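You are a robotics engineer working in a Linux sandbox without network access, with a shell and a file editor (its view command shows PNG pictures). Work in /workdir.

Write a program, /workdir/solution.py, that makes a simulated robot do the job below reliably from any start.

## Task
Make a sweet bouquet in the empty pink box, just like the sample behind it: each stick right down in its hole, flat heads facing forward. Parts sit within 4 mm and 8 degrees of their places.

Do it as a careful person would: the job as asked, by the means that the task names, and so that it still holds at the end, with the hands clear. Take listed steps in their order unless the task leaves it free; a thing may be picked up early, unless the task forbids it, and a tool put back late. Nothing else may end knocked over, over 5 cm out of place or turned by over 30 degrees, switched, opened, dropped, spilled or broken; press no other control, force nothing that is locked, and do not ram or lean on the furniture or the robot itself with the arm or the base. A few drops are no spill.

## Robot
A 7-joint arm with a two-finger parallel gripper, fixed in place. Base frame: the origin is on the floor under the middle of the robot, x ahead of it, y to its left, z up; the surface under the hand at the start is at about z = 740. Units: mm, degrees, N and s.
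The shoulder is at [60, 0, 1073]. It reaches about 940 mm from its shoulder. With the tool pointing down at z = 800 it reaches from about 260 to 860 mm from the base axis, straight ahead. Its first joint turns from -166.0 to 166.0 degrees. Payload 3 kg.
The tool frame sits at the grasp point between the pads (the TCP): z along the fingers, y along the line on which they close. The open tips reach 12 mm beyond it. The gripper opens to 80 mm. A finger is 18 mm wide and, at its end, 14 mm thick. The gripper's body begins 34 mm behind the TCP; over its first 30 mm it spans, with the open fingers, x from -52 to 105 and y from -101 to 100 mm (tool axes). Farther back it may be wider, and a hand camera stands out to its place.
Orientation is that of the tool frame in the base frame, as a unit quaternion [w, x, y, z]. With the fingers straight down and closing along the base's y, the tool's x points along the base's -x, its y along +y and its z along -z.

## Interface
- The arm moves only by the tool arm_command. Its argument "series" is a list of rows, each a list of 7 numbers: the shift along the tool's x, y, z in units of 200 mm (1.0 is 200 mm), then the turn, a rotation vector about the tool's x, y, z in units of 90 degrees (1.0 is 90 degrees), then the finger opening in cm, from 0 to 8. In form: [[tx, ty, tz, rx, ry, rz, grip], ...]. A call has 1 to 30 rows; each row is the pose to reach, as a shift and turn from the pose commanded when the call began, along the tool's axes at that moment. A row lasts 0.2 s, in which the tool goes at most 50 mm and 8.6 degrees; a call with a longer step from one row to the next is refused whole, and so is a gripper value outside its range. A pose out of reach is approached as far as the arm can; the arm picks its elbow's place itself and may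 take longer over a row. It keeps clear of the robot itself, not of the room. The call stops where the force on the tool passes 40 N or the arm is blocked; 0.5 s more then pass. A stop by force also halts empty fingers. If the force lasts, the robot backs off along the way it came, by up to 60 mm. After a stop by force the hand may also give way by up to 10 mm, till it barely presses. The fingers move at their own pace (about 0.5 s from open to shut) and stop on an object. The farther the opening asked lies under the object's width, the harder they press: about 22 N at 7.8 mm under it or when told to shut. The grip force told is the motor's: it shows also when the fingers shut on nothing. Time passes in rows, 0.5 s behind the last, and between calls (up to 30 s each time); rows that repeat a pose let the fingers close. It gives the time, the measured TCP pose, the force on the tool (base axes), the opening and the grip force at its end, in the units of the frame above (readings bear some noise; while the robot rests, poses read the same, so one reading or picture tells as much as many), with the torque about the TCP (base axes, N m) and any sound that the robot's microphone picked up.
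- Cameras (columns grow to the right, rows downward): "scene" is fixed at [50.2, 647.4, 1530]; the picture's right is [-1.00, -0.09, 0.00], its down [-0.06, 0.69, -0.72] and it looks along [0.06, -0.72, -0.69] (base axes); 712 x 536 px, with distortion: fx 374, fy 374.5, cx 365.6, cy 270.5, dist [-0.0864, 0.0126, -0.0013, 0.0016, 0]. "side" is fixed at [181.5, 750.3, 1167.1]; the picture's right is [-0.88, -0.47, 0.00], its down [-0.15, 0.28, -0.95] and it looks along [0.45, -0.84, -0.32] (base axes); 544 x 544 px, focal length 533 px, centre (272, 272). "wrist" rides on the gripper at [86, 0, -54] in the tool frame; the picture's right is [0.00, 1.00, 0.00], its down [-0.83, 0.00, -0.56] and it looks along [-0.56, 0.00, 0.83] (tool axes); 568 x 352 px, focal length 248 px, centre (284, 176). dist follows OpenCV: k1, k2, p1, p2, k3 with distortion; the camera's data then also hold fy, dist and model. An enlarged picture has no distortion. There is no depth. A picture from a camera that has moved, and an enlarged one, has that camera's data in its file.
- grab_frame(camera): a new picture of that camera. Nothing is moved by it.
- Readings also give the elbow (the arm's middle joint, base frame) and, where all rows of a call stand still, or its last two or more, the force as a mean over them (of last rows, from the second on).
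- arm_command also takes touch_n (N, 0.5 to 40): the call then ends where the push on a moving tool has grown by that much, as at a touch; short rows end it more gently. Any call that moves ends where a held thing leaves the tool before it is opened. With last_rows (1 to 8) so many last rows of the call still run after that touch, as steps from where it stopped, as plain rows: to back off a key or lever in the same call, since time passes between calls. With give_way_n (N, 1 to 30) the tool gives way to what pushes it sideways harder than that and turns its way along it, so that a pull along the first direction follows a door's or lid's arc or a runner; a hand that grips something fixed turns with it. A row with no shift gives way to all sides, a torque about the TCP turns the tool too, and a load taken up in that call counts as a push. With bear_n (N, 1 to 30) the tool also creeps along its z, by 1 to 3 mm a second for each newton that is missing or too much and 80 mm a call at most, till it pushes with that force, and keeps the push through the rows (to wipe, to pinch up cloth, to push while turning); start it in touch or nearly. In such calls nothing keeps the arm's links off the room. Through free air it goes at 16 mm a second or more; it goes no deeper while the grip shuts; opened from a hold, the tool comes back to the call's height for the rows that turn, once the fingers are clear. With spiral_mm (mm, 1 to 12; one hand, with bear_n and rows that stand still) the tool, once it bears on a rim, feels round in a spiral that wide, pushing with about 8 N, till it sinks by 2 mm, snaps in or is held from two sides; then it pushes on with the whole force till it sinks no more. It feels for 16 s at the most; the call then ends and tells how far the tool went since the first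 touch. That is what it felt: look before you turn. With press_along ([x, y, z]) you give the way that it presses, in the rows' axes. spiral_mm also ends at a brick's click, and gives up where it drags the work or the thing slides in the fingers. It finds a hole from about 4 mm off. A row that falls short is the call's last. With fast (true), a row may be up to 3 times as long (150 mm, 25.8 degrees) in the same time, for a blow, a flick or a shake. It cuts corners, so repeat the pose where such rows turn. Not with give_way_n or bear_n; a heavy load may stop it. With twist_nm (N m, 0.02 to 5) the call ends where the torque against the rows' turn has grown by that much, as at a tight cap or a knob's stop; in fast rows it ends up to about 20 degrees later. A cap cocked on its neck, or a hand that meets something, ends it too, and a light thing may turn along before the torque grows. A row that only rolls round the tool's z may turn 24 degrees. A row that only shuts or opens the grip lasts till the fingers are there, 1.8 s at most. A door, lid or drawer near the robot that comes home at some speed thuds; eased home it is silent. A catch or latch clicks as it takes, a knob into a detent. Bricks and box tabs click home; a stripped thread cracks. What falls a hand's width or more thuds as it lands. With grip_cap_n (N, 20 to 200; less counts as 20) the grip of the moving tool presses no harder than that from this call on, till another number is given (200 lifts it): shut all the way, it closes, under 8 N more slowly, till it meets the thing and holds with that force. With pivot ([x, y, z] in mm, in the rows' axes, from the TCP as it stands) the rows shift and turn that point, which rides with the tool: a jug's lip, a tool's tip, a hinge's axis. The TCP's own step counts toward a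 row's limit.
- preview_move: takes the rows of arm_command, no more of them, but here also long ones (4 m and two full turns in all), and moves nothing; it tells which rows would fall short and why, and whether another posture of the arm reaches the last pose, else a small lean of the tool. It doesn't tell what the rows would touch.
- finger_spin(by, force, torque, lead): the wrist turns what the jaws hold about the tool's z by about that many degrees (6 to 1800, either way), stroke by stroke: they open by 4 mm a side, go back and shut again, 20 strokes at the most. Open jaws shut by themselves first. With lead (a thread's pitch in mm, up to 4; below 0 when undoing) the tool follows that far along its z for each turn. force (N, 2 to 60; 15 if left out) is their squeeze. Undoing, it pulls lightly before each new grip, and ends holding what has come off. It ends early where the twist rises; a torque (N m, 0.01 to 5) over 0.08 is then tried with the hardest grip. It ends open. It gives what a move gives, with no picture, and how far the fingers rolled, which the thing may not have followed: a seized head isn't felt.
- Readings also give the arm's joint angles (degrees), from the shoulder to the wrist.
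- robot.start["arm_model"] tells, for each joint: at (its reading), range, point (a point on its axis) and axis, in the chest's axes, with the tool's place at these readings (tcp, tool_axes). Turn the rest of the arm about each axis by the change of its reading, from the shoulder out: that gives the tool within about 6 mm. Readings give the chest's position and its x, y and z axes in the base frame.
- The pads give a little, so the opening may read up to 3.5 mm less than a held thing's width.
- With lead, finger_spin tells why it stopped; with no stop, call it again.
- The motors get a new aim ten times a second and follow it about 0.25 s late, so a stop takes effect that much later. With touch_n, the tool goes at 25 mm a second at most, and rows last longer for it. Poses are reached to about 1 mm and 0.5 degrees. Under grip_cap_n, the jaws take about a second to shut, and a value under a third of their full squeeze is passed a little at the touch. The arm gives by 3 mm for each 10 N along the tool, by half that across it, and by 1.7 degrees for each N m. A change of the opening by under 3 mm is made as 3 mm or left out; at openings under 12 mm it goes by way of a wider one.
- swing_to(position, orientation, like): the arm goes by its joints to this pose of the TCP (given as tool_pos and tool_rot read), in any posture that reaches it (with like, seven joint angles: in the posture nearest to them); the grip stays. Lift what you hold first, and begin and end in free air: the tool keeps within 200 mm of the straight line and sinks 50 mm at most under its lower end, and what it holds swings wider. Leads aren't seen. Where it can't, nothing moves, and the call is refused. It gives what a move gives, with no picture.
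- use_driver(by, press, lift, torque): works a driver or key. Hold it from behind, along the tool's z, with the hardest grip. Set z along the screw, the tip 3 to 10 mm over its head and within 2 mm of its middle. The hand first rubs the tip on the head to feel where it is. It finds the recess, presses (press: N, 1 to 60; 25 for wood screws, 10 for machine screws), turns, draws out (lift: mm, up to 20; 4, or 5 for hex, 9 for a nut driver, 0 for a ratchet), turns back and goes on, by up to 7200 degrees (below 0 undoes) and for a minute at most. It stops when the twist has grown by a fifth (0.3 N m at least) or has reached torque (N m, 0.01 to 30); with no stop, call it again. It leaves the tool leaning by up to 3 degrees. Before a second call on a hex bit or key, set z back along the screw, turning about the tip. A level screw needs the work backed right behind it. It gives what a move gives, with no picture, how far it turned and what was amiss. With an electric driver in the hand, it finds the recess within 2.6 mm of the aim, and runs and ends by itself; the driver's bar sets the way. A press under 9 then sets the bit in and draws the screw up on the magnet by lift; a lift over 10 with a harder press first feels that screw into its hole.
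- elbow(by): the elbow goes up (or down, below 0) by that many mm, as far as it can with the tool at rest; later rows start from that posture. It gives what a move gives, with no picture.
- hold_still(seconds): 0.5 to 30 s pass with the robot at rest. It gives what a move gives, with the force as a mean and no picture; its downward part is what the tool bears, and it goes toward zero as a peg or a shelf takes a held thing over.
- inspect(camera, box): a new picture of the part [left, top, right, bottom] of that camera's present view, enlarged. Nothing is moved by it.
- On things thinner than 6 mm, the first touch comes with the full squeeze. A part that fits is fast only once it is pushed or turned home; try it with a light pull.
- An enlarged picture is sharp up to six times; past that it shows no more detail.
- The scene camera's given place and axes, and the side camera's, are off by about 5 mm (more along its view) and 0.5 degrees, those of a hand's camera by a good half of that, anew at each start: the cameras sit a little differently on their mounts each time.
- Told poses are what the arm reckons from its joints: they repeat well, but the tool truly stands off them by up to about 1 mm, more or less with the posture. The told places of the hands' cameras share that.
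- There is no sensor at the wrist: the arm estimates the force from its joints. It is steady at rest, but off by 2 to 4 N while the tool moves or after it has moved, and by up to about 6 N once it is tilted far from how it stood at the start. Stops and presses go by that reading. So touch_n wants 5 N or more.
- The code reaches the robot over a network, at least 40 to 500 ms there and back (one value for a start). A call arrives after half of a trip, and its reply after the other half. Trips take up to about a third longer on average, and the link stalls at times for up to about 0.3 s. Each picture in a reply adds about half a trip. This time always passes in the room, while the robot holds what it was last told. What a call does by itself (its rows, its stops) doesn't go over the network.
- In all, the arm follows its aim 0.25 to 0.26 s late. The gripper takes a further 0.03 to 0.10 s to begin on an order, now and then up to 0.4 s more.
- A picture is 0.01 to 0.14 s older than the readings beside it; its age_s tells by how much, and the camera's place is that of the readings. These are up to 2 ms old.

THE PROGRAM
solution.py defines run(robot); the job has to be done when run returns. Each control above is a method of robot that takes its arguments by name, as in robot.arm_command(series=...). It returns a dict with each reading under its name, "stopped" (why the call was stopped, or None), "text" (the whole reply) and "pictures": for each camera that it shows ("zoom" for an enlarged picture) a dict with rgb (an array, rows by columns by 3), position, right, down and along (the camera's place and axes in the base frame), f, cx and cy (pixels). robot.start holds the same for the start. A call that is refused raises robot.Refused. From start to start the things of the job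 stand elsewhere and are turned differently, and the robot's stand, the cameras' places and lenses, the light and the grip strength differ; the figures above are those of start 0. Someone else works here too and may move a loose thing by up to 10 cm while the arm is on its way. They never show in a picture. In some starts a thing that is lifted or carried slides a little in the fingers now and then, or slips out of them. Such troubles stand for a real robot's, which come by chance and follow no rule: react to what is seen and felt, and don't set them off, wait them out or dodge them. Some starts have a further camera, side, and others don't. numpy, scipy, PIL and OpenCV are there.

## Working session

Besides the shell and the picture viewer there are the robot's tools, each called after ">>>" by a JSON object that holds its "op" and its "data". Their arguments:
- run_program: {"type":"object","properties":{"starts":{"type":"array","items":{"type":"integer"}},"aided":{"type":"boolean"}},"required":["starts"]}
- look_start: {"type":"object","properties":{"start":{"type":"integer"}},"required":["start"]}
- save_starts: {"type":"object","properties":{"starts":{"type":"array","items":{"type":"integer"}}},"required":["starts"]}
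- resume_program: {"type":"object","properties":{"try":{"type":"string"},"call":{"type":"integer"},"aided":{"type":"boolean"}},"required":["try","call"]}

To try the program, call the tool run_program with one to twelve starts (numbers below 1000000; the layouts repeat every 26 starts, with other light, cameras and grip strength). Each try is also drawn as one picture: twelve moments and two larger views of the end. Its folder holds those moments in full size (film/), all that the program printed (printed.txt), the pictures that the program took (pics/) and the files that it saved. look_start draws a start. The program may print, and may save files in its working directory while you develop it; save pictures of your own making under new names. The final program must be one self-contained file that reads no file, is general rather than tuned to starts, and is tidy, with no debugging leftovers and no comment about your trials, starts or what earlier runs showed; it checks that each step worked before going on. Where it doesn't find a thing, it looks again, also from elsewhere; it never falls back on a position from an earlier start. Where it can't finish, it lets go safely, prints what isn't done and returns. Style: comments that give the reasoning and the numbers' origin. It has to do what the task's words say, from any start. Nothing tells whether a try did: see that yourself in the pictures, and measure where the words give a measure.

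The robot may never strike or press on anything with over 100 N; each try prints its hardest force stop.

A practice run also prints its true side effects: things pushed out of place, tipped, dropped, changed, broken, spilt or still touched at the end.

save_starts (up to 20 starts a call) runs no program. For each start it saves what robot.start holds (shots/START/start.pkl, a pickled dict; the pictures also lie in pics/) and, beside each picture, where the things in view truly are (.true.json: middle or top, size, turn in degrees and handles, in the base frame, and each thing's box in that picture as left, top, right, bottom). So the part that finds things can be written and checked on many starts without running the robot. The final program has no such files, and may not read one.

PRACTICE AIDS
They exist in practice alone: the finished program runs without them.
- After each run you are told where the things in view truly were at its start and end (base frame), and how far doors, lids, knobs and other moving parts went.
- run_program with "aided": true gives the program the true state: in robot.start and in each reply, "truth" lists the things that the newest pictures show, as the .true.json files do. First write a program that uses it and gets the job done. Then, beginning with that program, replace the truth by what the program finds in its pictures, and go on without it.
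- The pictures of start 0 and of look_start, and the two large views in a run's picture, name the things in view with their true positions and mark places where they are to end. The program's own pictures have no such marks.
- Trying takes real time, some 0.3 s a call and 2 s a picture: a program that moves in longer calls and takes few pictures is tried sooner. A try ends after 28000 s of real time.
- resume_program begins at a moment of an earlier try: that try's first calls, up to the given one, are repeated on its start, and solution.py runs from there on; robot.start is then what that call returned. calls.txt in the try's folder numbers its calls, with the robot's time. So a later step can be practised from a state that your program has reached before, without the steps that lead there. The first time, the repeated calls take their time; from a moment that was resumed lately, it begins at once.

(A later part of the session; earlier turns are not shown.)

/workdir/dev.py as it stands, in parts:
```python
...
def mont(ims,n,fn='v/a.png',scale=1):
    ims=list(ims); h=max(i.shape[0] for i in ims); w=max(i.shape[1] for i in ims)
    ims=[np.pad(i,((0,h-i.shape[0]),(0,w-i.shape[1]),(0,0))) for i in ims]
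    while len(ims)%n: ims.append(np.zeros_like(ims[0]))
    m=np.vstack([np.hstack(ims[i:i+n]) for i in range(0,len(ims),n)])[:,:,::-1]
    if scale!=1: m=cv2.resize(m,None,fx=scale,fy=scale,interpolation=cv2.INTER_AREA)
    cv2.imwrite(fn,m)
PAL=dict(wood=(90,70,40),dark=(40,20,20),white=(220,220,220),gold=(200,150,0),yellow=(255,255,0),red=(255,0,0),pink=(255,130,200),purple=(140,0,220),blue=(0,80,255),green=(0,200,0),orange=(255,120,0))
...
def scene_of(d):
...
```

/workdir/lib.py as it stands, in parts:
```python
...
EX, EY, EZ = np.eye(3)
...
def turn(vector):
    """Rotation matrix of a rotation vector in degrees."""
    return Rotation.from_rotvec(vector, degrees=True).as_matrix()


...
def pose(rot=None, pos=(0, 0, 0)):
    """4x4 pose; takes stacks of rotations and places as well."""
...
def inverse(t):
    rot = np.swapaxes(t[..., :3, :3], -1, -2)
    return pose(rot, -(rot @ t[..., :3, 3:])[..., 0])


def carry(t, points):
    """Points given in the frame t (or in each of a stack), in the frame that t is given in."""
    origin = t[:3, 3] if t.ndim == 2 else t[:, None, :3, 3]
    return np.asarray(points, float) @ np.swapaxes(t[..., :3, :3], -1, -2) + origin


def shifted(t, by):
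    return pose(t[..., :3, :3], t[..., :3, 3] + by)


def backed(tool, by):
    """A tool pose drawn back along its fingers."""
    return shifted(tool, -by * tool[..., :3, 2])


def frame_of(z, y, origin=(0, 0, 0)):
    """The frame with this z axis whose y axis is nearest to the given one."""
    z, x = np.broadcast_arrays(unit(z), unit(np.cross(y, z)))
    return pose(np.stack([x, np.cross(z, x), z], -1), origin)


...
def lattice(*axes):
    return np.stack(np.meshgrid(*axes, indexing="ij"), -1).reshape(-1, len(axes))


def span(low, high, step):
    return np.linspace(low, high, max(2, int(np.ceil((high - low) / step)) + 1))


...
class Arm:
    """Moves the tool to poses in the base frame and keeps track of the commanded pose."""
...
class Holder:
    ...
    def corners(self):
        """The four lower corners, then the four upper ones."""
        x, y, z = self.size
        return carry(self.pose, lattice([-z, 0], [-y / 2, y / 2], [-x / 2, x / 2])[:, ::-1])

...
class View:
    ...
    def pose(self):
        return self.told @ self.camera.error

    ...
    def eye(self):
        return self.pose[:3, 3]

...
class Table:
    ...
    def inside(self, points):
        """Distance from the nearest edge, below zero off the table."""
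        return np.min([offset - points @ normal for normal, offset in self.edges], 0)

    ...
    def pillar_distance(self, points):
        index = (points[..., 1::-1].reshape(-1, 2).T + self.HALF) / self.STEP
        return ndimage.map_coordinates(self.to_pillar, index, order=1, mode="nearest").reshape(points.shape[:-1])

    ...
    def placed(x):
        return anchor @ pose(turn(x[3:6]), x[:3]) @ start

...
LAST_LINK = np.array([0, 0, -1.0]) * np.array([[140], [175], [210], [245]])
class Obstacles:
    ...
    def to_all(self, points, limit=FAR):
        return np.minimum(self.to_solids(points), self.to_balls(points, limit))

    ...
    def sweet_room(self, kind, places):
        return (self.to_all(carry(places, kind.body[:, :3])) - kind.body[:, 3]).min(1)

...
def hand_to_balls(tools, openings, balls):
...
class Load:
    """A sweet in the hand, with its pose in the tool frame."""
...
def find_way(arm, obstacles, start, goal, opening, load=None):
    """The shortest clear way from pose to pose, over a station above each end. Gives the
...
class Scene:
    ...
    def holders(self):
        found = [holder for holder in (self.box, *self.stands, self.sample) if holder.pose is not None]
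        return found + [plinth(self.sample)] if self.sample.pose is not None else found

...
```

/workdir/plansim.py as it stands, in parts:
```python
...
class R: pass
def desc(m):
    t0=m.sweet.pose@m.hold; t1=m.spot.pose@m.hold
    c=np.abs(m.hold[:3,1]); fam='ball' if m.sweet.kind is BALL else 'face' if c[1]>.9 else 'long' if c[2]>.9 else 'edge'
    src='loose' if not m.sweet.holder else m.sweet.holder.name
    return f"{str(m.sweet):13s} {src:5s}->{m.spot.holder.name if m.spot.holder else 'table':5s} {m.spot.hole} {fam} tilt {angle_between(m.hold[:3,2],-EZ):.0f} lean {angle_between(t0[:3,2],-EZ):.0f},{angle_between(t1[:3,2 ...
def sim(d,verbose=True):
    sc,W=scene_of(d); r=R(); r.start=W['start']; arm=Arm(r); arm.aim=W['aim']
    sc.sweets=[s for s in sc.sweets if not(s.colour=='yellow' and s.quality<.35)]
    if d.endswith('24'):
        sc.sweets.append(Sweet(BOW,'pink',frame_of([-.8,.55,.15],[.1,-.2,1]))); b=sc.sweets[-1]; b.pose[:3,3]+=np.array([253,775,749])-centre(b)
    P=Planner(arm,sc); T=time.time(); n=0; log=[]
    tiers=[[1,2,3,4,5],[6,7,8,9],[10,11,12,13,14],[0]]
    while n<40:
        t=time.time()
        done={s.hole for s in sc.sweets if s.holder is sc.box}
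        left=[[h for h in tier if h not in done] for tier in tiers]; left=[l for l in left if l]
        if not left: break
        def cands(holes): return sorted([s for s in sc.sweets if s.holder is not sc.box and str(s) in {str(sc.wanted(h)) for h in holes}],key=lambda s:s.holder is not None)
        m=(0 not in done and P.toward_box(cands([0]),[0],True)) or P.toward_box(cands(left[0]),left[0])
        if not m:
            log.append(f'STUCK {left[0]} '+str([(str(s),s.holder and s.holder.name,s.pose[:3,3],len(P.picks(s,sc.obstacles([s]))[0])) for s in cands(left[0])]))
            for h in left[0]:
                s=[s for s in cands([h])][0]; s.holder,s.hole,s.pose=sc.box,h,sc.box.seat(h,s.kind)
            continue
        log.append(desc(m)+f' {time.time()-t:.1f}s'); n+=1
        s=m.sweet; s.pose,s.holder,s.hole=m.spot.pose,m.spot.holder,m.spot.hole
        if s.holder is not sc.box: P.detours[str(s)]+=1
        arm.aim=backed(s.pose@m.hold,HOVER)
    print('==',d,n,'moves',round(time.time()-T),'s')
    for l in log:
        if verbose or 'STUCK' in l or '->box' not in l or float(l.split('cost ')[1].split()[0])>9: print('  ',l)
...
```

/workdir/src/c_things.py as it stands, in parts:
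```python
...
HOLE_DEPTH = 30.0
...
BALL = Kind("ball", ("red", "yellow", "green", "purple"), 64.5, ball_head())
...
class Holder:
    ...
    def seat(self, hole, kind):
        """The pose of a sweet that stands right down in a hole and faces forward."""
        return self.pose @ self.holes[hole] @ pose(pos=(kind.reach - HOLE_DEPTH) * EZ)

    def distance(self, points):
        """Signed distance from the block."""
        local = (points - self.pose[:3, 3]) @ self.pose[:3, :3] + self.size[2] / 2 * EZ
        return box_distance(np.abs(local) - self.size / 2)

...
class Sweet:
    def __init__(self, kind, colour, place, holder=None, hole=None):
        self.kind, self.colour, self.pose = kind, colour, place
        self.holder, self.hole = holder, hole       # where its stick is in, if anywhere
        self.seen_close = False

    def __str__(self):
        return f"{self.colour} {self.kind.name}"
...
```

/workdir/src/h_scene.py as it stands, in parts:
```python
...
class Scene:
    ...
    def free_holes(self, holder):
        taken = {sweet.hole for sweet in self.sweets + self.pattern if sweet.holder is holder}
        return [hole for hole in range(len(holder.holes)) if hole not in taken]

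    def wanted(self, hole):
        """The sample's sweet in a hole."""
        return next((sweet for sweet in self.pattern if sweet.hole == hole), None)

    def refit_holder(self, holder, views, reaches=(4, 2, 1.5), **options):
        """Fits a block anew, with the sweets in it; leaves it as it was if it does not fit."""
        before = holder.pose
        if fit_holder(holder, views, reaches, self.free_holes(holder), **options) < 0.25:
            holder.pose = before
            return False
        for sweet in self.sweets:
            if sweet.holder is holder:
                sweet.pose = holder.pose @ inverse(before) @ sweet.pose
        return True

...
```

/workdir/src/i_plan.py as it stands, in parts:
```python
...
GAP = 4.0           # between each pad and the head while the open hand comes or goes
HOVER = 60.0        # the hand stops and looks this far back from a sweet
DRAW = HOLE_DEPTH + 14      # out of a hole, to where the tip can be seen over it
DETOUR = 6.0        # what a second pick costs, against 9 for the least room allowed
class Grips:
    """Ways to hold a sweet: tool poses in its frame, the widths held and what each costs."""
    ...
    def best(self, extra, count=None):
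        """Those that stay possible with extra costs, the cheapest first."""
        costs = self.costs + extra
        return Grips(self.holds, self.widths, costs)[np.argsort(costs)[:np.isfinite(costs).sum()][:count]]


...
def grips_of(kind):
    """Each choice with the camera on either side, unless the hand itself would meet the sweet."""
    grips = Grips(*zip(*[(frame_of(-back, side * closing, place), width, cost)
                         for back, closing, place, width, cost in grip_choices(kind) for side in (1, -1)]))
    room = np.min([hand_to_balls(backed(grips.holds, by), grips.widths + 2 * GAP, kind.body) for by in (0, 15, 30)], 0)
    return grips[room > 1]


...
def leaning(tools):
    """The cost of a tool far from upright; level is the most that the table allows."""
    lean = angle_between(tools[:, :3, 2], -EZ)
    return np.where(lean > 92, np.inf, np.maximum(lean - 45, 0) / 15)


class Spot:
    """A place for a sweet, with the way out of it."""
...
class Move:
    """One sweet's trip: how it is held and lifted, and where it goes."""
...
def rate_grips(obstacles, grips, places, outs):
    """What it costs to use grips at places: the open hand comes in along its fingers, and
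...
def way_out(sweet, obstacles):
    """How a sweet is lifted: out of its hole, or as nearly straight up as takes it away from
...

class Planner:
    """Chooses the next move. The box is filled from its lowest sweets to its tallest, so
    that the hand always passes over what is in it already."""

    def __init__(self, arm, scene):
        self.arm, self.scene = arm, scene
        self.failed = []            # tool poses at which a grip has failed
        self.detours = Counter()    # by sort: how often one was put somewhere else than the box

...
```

```bash
cd /workdir && python3 - <<'E'
p='src/i_plan.py'; s=open(p).read()
a=s.index('class Planner')
s=s[:a]+'''def costs_at(spots, grips, obstacles):
    """For each spot, the least that any of the grips costs there."""
    if not spots or not len(grips):
        return np.full(len(spots), np.inf)
    spot, grip = lattice(range(len(spots)), range(len(grips))).T
    places, outs = np.array([one.pose for one in spots]), np.array([one.out for one in spots])
    return (grips.costs[grip] + rate_grips(obstacles, grips[grip], places[spot], outs[spot])).reshape(len(spots), -1).min(1)


def priced(spots, costs):
    for spot, cost in zip(spots, costs):
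        spot.cost = cost
    return [spot for spot in spots if np.isfinite(spot.cost)]


def cheapest_moves(sweet, picks, out, spots, obstacles):
    """Pairs of grip and spot are tried in the order of the least that they could cost, till
    no cheaper one is to be had."""
    if not spots or not len(picks):
        return []
    grip, spot = lattice(range(len(picks)), range(len(spots))).T
    places, outs, extras = (np.array([getattr(one, name) for one in spots])[spot] for name in ("pose", "out", "cost"))
    known = picks.costs[grip] + extras
    least = known + leaning(places @ picks.holds[grip])
    order, moves = np.argsort(least)[:min(np.isfinite(least).sum(), 3000)], []
    for batch in np.split(order, range(150, len(order), 150)):
        if not len(batch) or len(moves) > 3 and moves[0].cost < least[batch[0]] + 1.5:
            break
        costs = known[batch] + rate_grips(obstacles, picks[grip[batch]], places[batch], outs[batch])
        moves += [Move(sweet, picks.holds[grip[i]], picks.widths[grip[i]], out, spots[spot[i]], cost)
                  for i, cost in zip(batch, costs) if np.isfinite(cost)]
        moves.sort(key=lambda move: move.cost)
    return moves[:8]


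class Lane:
    """The room that the hand and a sweet need for one pick."""

    def __init__(self, sweet, hold, width):
        tool = sweet.pose @ hold
        self.tools = np.array([backed(tool, by) for by in (0, 30, HOVER)] + [shifted(tool, DRAW * EZ)])
        self.openings = np.full(len(self.tools), width + 2 * GAP)
        lifted = sweet.body()[:, :3] + span(8, DRAW, 4)[:, None, None] * EZ
        self.swept = cKDTree(lifted.reshape(-1, 3))
        self.links = cKDTree(carry(self.tools, LAST_LINK).reshape(-1, 3))

    def blocked_by(self, kind, place):
        body = np.c_[carry(place, kind.body[:, :3]), kind.body[:, 3]]
        return (hand_to_balls(self.tools, self.openings, body).min() < 5
                or self.swept.query(body[:, :3])[0].min() < 4 or self.links.query(body[:, :3])[0].min() < 65)


class Planner:
    """Chooses the next move. The box is filled row by row from its lowest sweets to its
    tallest, so that the hand always passes over what is in it already."""

    def __init__(self, arm, scene):
        self.arm, self.scene = arm, scene
        self.failed = []            # tool poses at which a grip has failed
        self.detours = Counter()    # by sort: how often one was put somewhere else than the box
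        self.given_up = set()       # holes of the box

    def picks(self, sweet, obstacles):
        """The grips by which a sweet can be taken from where it is, and its way out."""
        if self.arm.load:
            return Grips([inverse(self.arm.load.grip)], [self.arm.width()], [0.0]), None
        grips, out = grips_of(sweet.kind), way_out(sweet, obstacles)
        if out is None:
            return grips[:0], out
        extra, tools = rate_grips(obstacles, grips, sweet.pose, out), sweet.pose @ grips.holds
        for tool in self.failed:
            extra += 4 * (np.abs(carry(tools, 40 * np.eye(3)) - carry(tool, 40 * np.eye(3))).max((1, 2)) < 20)
        return grips.best(extra, 120), out

    def seats(self, sweet, holder, holes, obstacles):
        """In the box a flat head faces forward, with either face; elsewhere it may turn freely."""
        kind = sweet.kind
        spins = range(0, 360, 180 if holder is self.scene.box and kind is not BALL else 30)
        above = kind.body[kind.body[:, 2] > HOLE_DEPTH + 5 - kind.reach]
        spots = [Spot(holder.seat(hole, kind) @ pose(turn(spin * EZ)), holder, hole) for hole in holes for spin in spins
                 if hole in self.scene.free_holes(holder) or (holder, hole) == (sweet.holder, sweet.hole)]
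        return [spot for spot in spots if (obstacles.to_all(
            carry(spot.pose, above[:, :3]) + np.array([0, 0.5, 1])[:, None, None] * spot.out) - above[:, 3]).min() > 0]

    def goals(self, sweet, holes, obstacles):
        return self.seats(sweet, self.scene.box, [hole for hole in holes if str(self.scene.wanted(hole)) == str(sweet)], obstacles)

    def stand_spots(self, sweet, goals, obstacles):
        """Holes of the stands in which a sweet can be taken anew, by a grip that suits a goal.
        One that is only put aside has no goal yet, and any plain grip will do."""
        spots = [spot for block in self.scene.stands for spot in self.seats(sweet, block, range(len(block.holes)), obstacles)]
        grips = grips_of(sweet.kind).best(0, 60)
        grips = grips.best(np.min([rate_grips(obstacles, grips, goal.pose, goal.out) for goal in goals] or [0], 0), 8)
        costs = costs_at(spots, grips, obstacles)
        return priced(spots, (costs if goals else np.minimum(costs, DETOUR)) + DETOUR * (1 + self.detours[str(sweet)] / 2))

    def table_spots(self, sweet, obstacles):
        """Places where a sweet can lie in the open and be taken from beyond its head, by a
        hand that leans 45 degrees, and so leans no more than that when it has righted it."""
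        table, kind = self.scene.table, sweet.kind
        heads = lattice(np.arange(-800, 801, 60), np.arange(-800, 801, 60), [table.z + kind.half[1] + 1])
        radius = np.linalg.norm(heads[:, :2], axis=1)
        heads = heads[(radius > 380) & (radius < 760) & (table.inside(heads) > 100)]
        around = lattice(span(-120, 120, 30), span(-120, 120, 30), [45])
        heads = heads[obstacles.to_all(heads[:, None] + around, 40).min(1) > 25]
        heads = heads[np.argsort(np.linalg.norm(heads - self.scene.box.pose[:3, 3], axis=1))[:12:2]]
        spots = [Spot(frame_of(turn(yaw * EZ) @ EX, face * EZ, head))
                 for head in heads for yaw in range(0, 360, 30) for face in (-1, 1)]
        spots = [spot for spot in spots if table.inside(carry(spot.pose, kind.tip)) > 30
                 and obstacles.sweet_room(kind, shifted(spot.pose, 20 * EZ)[None])[0] > 15]
        grips = grips_of(kind)
        grips = grips[(np.abs(grips.holds[:, 0, 1]) > 0.99) & (np.abs(np.abs(grips.holds[:, 1, 2]) - 0.707) < 0.01)
                      & (grips.holds[:, 2, 2] < 0)]
        return priced(spots, costs_at(spots, grips, obstacles) + DETOUR * (2 + self.detours[str(sweet)]))

    def passable(self, move):
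        """Whether the arm has a way to the sweet, and with it to its spot."""
        arm, sweet = self.arm, move.sweet
        start = arm.aim if arm.load else shifted(sweet.pose @ move.hold, move.out)
        goal = shifted(move.spot.pose @ move.hold, move.spot.out)
        load = Load(sweet, inverse(move.hold))
        if find_way(arm, self.scene.obstacles([sweet]), start, goal, move.width, load) is None:
            return False
        hover = backed(sweet.pose @ move.hold, HOVER)
        return arm.load or find_way(arm, self.scene.obstacles(), arm.aim, hover, move.width + 2 * GAP) is not None

    def first_passable(self, moves):
        return next((move for move in sorted(moves, key=lambda move: move.cost)[:12] if self.passable(move)), None)

    def route(self, sweets, holes, lane=None, aside=False, only_easy=False):
        """A move that takes one of the sweets toward one of the box's holes: straight there if
        that is easy, else by way of a stand or of the open table, for a better grip. With
        `aside` it is enough that the sweet leaves its place. It is not put down in `lane`."""
        def moves_to(spots, sweet, picks, out, obstacles):
            spots = [spot for spot in spots if not (lane and lane.blocked_by(sweet.kind, spot.pose))]
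            return cheapest_moves(sweet, picks, out, spots, obstacles)

        cases, moves = [], []
        for sweet in sweets:
            obstacles = self.scene.obstacles([sweet])
            goals = self.goals(sweet, holes, obstacles)
            picks, out = self.picks(sweet, obstacles) if goals or aside else ([], None)
            if len(picks):
                cases.append((goals, (sweet, picks, out, obstacles)))
                direct = moves_to(*cases[-1][:1], *cases[-1][1])
                moves += direct
                easy = self.first_passable(move for move in direct if move.cost < 1.5 * DETOUR)
                if easy:
                    return easy
        if only_easy:
            return None
        for goals, case in cases:
            if min((move.cost for move in moves), default=np.inf) > 2.5 * DETOUR or case is cases[0][1]:
                moves += moves_to(self.stand_spots(case[0], goals, case[3]), *case)
        for _, case in cases:
            if min((move.cost for move in moves), default=np.inf) > 3 * DETOUR and not case[0].holder:
                moves += moves_to(self.table_spots(case[0], case[3]), *case)
        return self.first_passable(moves)

    def unblock(self, sweets, holes):
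        """A move that takes another sweet out of the way of the pick that the fewest block."""
        scene, options = self.scene, []
        for sweet in sweets:
            movable = [other for other in scene.kit() if other is not sweet]
            picks, _ = self.picks(sweet, scene.obstacles([sweet, *movable]))
            for hold, width, cost in itertools.islice(zip(picks.holds, picks.widths, picks.costs), 12):
                lane = Lane(sweet, hold, width)
                blockers = [other for other in movable if lane.blocked_by(other.kind, other.pose)]
                options.append((cost + DETOUR * len(blockers), lane, blockers))
        for _, lane, blockers in sorted((option for option in options if option[2]), key=lambda option: option[0])[:4]:
            move = self.route(blockers, holes, lane, aside=True)
            if move:
                return move
        return None

    def later(self, holes):
        """The obstacles as they will be when these holes are filled and the kit is gone."""
        box = self.scene.box
        filled = [Sweet(one.kind, one.colour, box.seat(one.hole, one.kind)) for one in self.scene.pattern if one.hole in holes]
        return self.scene.obstacles(self.scene.kit(), filled)

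    def shut_in(self, sweet, rows):
        """Whether the sweets that go into the box before it would make a sweet hard to take."""
        if self.scene.box.distance(sweet.pose[:3, 3]) > 200:
            return False
        last = max(i for i, row in enumerate(rows) if str(sweet) in [str(self.scene.wanted(hole)) for hole in row])
        now, then = (self.picks(sweet, self.later(holes))[0].costs.min(initial=99) for holes in ([], sum(rows[:last + 1], [])))
        return then > max(now + 3, DETOUR)

    def rows(self):
        """The holes still to be filled, row by row. The front row may come last if the hand
        can still get at it then: in the stand its sweets are hemmed in by taller ones."""
        box = self.scene.box
        holes = [hole for hole in self.scene.unfilled() if hole not in self.given_up]
        rows = [list(row) for _, row in itertools.groupby(holes, key=lambda hole: box.holes[hole, 1, 3])]
        if len(rows) > 1 and rows[0] == [0]:
            kind = self.scene.wanted(0).kind
            if costs_at([Spot(box.seat(0, kind), box)], grips_of(kind), self.later(holes[1:]))[0] < 1.5 * DETOUR:
                rows.append(rows.pop(0))
        return rows

    def next_move(self):
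        """The move to make now, or None if there is nothing more that can be done."""
        while rows := self.rows():
            def needed(holes):
                sorts = {str(self.scene.wanted(hole)) for hole in holes}
                return sorted((sweet for sweet in self.scene.kit() if str(sweet) in sorts), key=lambda sweet: bool(sweet.holder))

            now = rows[0] + [0] * (rows[-1] == [0])
            if self.arm.load:
                return self.route([self.arm.load.sweet], now, aside=True)
            urgent = [sweet for sweet in needed(sum(rows, [])) if not sweet.holder and self.shut_in(sweet, rows)]
            move = urgent and (self.route(urgent, now, aside=True) or self.unblock(urgent, now))
            move = move or rows[0] != now and self.route(needed([0]), [0], only_easy=True)
            move = move or self.route(needed(rows[0]), rows[0]) or self.unblock(needed(rows[0]), now)
            if move:
                return move
            self.given_up.update(rows[0])
        return None
'''
open(p,'w').write(s)
p='src/h_scene.py'; s=open(p).read()
s=s.replace('''    def refit_holder(''','''    def placed(self, sweet):
        return sweet.holder is self.box and str(sweet) == str(self.wanted(sweet.hole)) and not sweet.amiss

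    def unfilled(self):
        filled = {sweet.hole for sweet in self.sweets if self.placed(sweet)}
        return sorted(sweet.hole for sweet in self.pattern if sweet.hole not in filled)

    def kit(self):
        """The sweets that may be moved: those of the sample's sorts that are not in place yet."""
        sorts = {str(self.wanted(hole)) for hole in self.unfilled()}
        return [sweet for sweet in self.sweets if str(sweet) in sorts and not self.placed(sweet)]

    def refit_holder(''',1)
open(p,'w').write(s)
p='src/c_things.py'; s=open(p).read()
s=s.replace("        self.seen_close = False\n","        self.seen_close = False\n        self.amiss = False      # in its hole, but not as it should be\n")
open(p,'w').write(s)
p='plansim.py'; s=open(p).read()
a=s.index("    tiers="); b=s.index("    print('=='")
s=s[:a]+'''    while n<40:
        t=time.time()
        m=P.next_move()
        if not m: break
        log.append(desc(m)+f' {time.time()-t:.1f}s'); n+=1
        s=m.sweet; s.pose,s.holder,s.hole=m.spot.pose,m.spot.holder,m.spot.hole
        if s.holder is not sc.box: P.detours[str(s)]+=1
        arm.aim=backed(s.pose@m.hold,HOVER)
    if sc.unfilled(): log.append(f'STUCK {sc.unfilled()} '+str([(str(s),s.holder and s.holder.name,s.pose[:3,3],len(P.picks(s,sc.obstacles([s]))[0])) for s in sc.kit()]))
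'''+s[b:]
open(p,'w').write(s)
E
export OMP_NUM_THREADS=1 OPENBLAS_NUM_THREADS=1
python3 -c "import dev"; (python3 plansim.py q 010_start{0,1,2,3,6,7} > v/p1.txt 2>&1 &  sleep 2; python3 plansim.py q 011_start{11,12,13,14,18,24} > v/p2.txt 2>&1; wait); cat v/p1.txt v/p2.txt
```

```text
Still running in the background as job /tmp/bash_jobs.1000/0282cd7f00c3 (pid 3703).
```

```bash
cd /workdir; J=/tmp/bash_jobs.1000/0282cd7f00c3; ls $J; cat $J/rc $J/stderr 2>/dev/null; ps aux | grep plansim | grep -v grep; echo ---; cat v/p1.txt v/p2.txt; wc -l src/*.py
```

```text
pid
rc
stderr
stdout
waiter
0
---
== 010_start0 18 moves 35 s
   pink swirl    loose->stand 0 edge tilt 90 lean 0,90 cost 22.1 4.4s
   blue swirl    loose->table None edge tilt 100 lean 15,15 cost 38.3 4.1s
   blue swirl    loose->stand 0 edge tilt 45 lean 45,45 cost 16.4 2.7s
== 010_start1 15 moves 29 s
   yellow ball   loose->table None ball tilt 90 lean 8,0 cost 22.0 5.9s
   pink swirl    stand->stand 7 edge tilt 15 lean 14,15 cost 8.0 3.2s
   STUCK [5, 6] [('red ball', None, array([ 500.9, -207.9,  753.9]), 0), ('blue swirl', None, array([627.9, 201.1, 746.3]), 0)]
== 010_start2 16 moves 36 s
   yellow ball   loose->stand 0 ball tilt 75 lean 6,75 cost 10.5 5.5s
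   pink swirl    loose->table None edge tilt 104 lean 15,15 cost 35.3 3.7s
   pink swirl    loose->stand 0 edge tilt 45 lean 45,45 cost 16.4 3.6s
   STUCK [11, 13] [('orange toffee', None, array([736.9, 273.7, 747.4]), 0), ('orange toffee', None, array([ 752.5, -319.2,  747.4]), 0)]
== 010_start3 16 moves 34 s
   yellow ball   loose->stand 2 ball tilt 90 lean 4,90 cost 12.6 4.0s
   pink swirl    loose->stand 0 edge tilt 80 lean 15,80 cost 22.8 4.5s
   orange toffee loose->box   13 long tilt 90 lean 0,90 cost 20.2 5.0s
   STUCK [9] [('blue swirl', None, array([784. , 429.5, 746.7]), 0)]
== 010_start6 40 moves 559 s
   yellow ball   loose->stand 7 ball tilt 90 lean 12,90 cost 27.1 4.0s
   orange toffee stand->stand 3 face tilt 0 lean 1,0 cost 6.0 5.3s
   gold star     stand->stand 5 face tilt 0 lean 1,0 cost 6.0 5.2s
   blue swirl    loose->table None edge tilt 117 lean 7,30 cost 31.1 3.6s
   blue swirl    loose->stand 5 edge tilt 45 lean 45,45 cost 16.4 3.1s
   gold star     stand->stand 2 face tilt 0 lean 0,0 cost 9.0 23.0s
   gold star     stand->stand 2 face tilt 0 lean 0,0 cost 12.0 22.8s
   gold star     stand->stand 2 face tilt 0 lean 0,0 cost 15.0 23.1s
   gold star     stand->stand 2 face tilt 0 lean 0,0 cost 18.0 22.0s
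   gold star     stand->stand 2 face tilt 0 lean 0,0 cost 21.0 22.6s
   gold star     stand->stand 2 face tilt 0 lean 0,0 cost 24.0 22.3s
   gold star     stand->stand 2 face tilt 0 lean 0,0 cost 27.0 21.6s
   gold star     stand->stand 2 face tilt 0 lean 0,0 cost 30.0 22.3s
   gold star     stand->stand 2 face tilt 0 lean 0,0 cost 33.0 21.8s
   gold star     stand->stand 2 face tilt 0 lean 0,0 cost 36.0 22.3s
   gold star     stand->stand 2 face tilt 0 lean 0,0 cost 39.0 22.0s
   gold star     stand->stand 2 face tilt 0 lean 0,0 cost 42.0 22.0s
   gold star     stand->stand 2 face tilt 0 lean 0,0 cost 45.0 22.4s
   gold star     stand->stand 2 face tilt 0 lean 0,0 cost 48.0 22.6s
   gold star     stand->stand 2 face tilt 0 lean 0,0 cost 51.0 23.1s
   gold star     stand->stand 2 face tilt 0 lean 0,0 cost 54.0 22.9s
   gold star     stand->stand 2 face tilt 0 lean 0,0 cost 57.0 23.0s
   gold star     stand->stand 2 face tilt 0 lean 0,0 cost 60.0 23.2s
   gold star     stand->stand 2 face tilt 0 lean 0,0 cost 63.0 23.5s
   gold star     stand->stand 2 face tilt 0 lean 0,0 cost 66.0 22.8s
   gold star     stand->stand 2 face tilt 0 lean 0,0 cost 69.0 22.5s
   gold star     stand->stand 2 face tilt 0 lean 0,0 cost 72.0 23.0s
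   gold star     stand->stand 2 face tilt 0 lean 0,0 cost 75.0 22.9s
   STUCK [0, 7, 14] [('pink bow', 'stand', array([330.8, 633.8, 792.6]), 9), ('gold star', 'stand', array([663.2, 323.7, 886. ]), 38), ('pink swirl', None, array([731.7, 320.2, 746.1]), 0)]
== 010_start7 19 moves 51 s
   orange toffee loose->stand 6 long tilt 90 lean 0,90 cost 27.2 4.5s
   orange toffee stand->stand 7 face tilt 0 lean 0,0 cost 9.0 5.3s
   orange toffee stand->stand 5 face tilt 0 lean 1,0 cost 12.0 4.9s
   pink swirl    stand->stand 6 face tilt 0 lean 1,0 cost 6.0 4.9s
   orange toffee loose->table None edge tilt 105 lean 15,15 cost 52.3 4.6s
   orange toffee loose->stand 0 edge tilt 45 lean 45,45 cost 25.4 5.2s
   STUCK [1, 2] [('red ball', None, array([671.9, 168.2, 753.5]), 3), ('yellow ball', None, array([590.2, 201.8, 753.5]), 0)]
== 011_start11 12 moves 26 s
   yellow ball   loose->stand 6 ball tilt 90 lean 2,90 cost 12.1 4.7s
   STUCK [7, 9, 12, 13] [('blue swirl', None, array([658.4, 342.3, 746.1]), 0), ('orange toffee', None, array([485.6, 612.5, 747. ]), 0), ('orange toffee', None, array([876.7, 231.5, 747.1]), 0), ('pink swirl', None, array([864.8, 187.7, 761.3]), 0)]
== 011_start12 21 moves 54 s
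   yellow ball   loose->table None ball tilt 90 lean 4,0 cost 19.2 3.8s
   yellow ball   loose->stand 7 ball tilt 45 lean 45,45 cost 12.5 3.6s
   blue swirl    stand->stand 0 edge tilt 15 lean 15,15 cost 8.0 4.2s
   blue swirl    stand->stand 3 edge tilt 15 lean 14,15 cost 11.5 2.4s
   orange toffee loose->stand 0 edge tilt 60 lean 30,60 cost 17.0 11.0s
   orange toffee loose->stand 6 long tilt 90 lean 0,90 cost 29.1 4.7s
== 011_start13 18 moves 32 s
   gold star     stand->stand 5 face tilt 0 lean 1,0 cost 6.0 2.5s
   orange toffee loose->stand 2 long tilt 90 lean 0,90 cost 26.1 2.6s
   yellow ball   loose->stand 0 ball tilt 75 lean 16,75 cost 11.9 4.1s
   pink swirl    loose->stand 2 edge tilt 60 lean 30,60 cost 17.0 3.3s
   STUCK [8] [('pink swirl', None, array([ 688.9, -529.3,  745.7]), 0)]
== 011_start14 14 moves 28 s
   pink swirl    stand->stand 6 edge tilt 15 lean 16,15 cost 8.0 3.5s
   STUCK [12, 13] [('orange toffee', None, array([ 812.8, -218.6,  748.5]), 0), ('orange toffee', None, array([760.4, 101.4, 748.5]), 0)]
== 011_start18 17 moves 32 s
   red ball      loose->table None ball tilt 90 lean 17,0 cost 21.9 3.3s
   pink swirl    stand->stand 0 edge tilt 15 lean 16,15 cost 8.0 3.5s
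   orange toffee loose->stand 2 edge tilt 60 lean 30,60 cost 17.5 4.5s
   pink bow      stand->box   0 edge tilt 30 lean 30,30 cost 10.2 4.1s
   STUCK [2] [('yellow ball', None, array([ 500.8, -362.5,  754.9]), 0)]
== 011_start24 14 moves 29 s
   red ball      loose->stand 7 ball tilt 75 lean 17,75 cost 11.5 3.6s
   yellow ball   loose->table None ball tilt 90 lean 5,0 cost 21.3 4.3s
   yellow ball   loose->stand 7 ball tilt 45 lean 45,45 cost 12.5 4.2s
   STUCK [0, 8, 12, 13] [('pink swirl', None, array([722.3, 484.8, 746.2]), 0), ('orange toffee', None, array([802.3, 216.3, 750.4]), 0), ('orange toffee', None, array([354.1, 804.7, 747.2]), 0), ('pink bow', None, array([237.9, 785.4, 751.8]), 0)]
   96 src/a_geom.py
  121 src/b_arm.py
  176 src/c_things.py
  173 src/d_view.py
  200 src/e_find.py
  222 src/f_sweets.py
  156 src/g_room.py
  317 src/h_scene.py
  347 src/i_plan.py
 1808 total
```

```bash
cd /workdir
cat >> dev.py <<'E'

def planmap(sc,title='',k=0.55,mark=()):
    c=sc.box.pose[:3,3]; A=sc.table.axes; ax=max([s*A[:,i] for i in (0,1) for s in (1,-1)],key=lambda v:v@c); ay=np.cross(EZ,ax)
    H,Wd=int(820*k),int(1100*k); y0=c@ay
    def px(p): p=np.asarray(p,float); return np.stack([Wd/2-(p@ay-y0)*k,(1050-p@ax)*k],-1)
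    u,v=np.meshgrid(np.arange(Wd),np.arange(H)); P=((Wd/2-u)/k+y0)[...,None]*ay+(1050-v/k)[...,None]*ax+sc.table.z*EZ
    im=np.full((H,Wd,3),(200,170,120),np.uint8); im[sc.table.inside(P)<0]=(90,90,90); im[sc.table.pillar_distance(P)<0]=(60,60,60)
    r=np.linalg.norm(P[...,:2],axis=-1); im[np.abs(r-860)<1.2]=(255,255,255)
    for h in sc.holders()[::-1]: cv2.fillConvexPoly(im,cv2.convexHull(px(h.corners()).astype(np.int32)),{'white':(250,240,240),'dark':(80,50,40),'wood':(160,130,90)}[h.shade])
    for q in px(carry(sc.box.pose,sc.box.holes[:,:3,3])): cv2.circle(im,tuple(q.astype(int)),1,(0,0,0),-1)
    for s in sorted(sc.sweets+sc.pattern,key=lambda s:s.pose[2,3]):
        cv2.line(im,tuple(px(s.pose[:3,3]).astype(int)),tuple(px(carry(s.pose,s.kind.tip)).astype(int)),(255,255,255),2)
        for part in s.kind.parts: cv2.fillConvexPoly(im,cv2.convexHull(px(carry(s.pose,part)).astype(np.int32)),PAL[s.colour])
        if s in mark: cv2.circle(im,tuple(px(s.pose[:3,3]).astype(int)),22,(0,0,0),1)
    cv2.putText(im,title,(5,H-8),0,.7,(0,0,0),2); return im
WORLDS=[f'010_start{s}' for s in (0,1,2,3,6,7)]+[f'011_start{s}' for s in (11,12,13,14,18,24)]
E
cat > t.py <<'E'
from plansim import *
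ims=[]
for d in WORLDS:
    sc,W=scene_of(d); r=R(); r.start=W['start']; P=Planner(Arm(r),sc)
    mark=[s for s in sc.sweets if not s.holder and not len(P.picks(s,sc.obstacles(sc.kit()))[0])]
    ims.append(planmap(sc,d,mark=mark))
mont(ims,3)
E
python3 t.py
```

```text
(no output)
```

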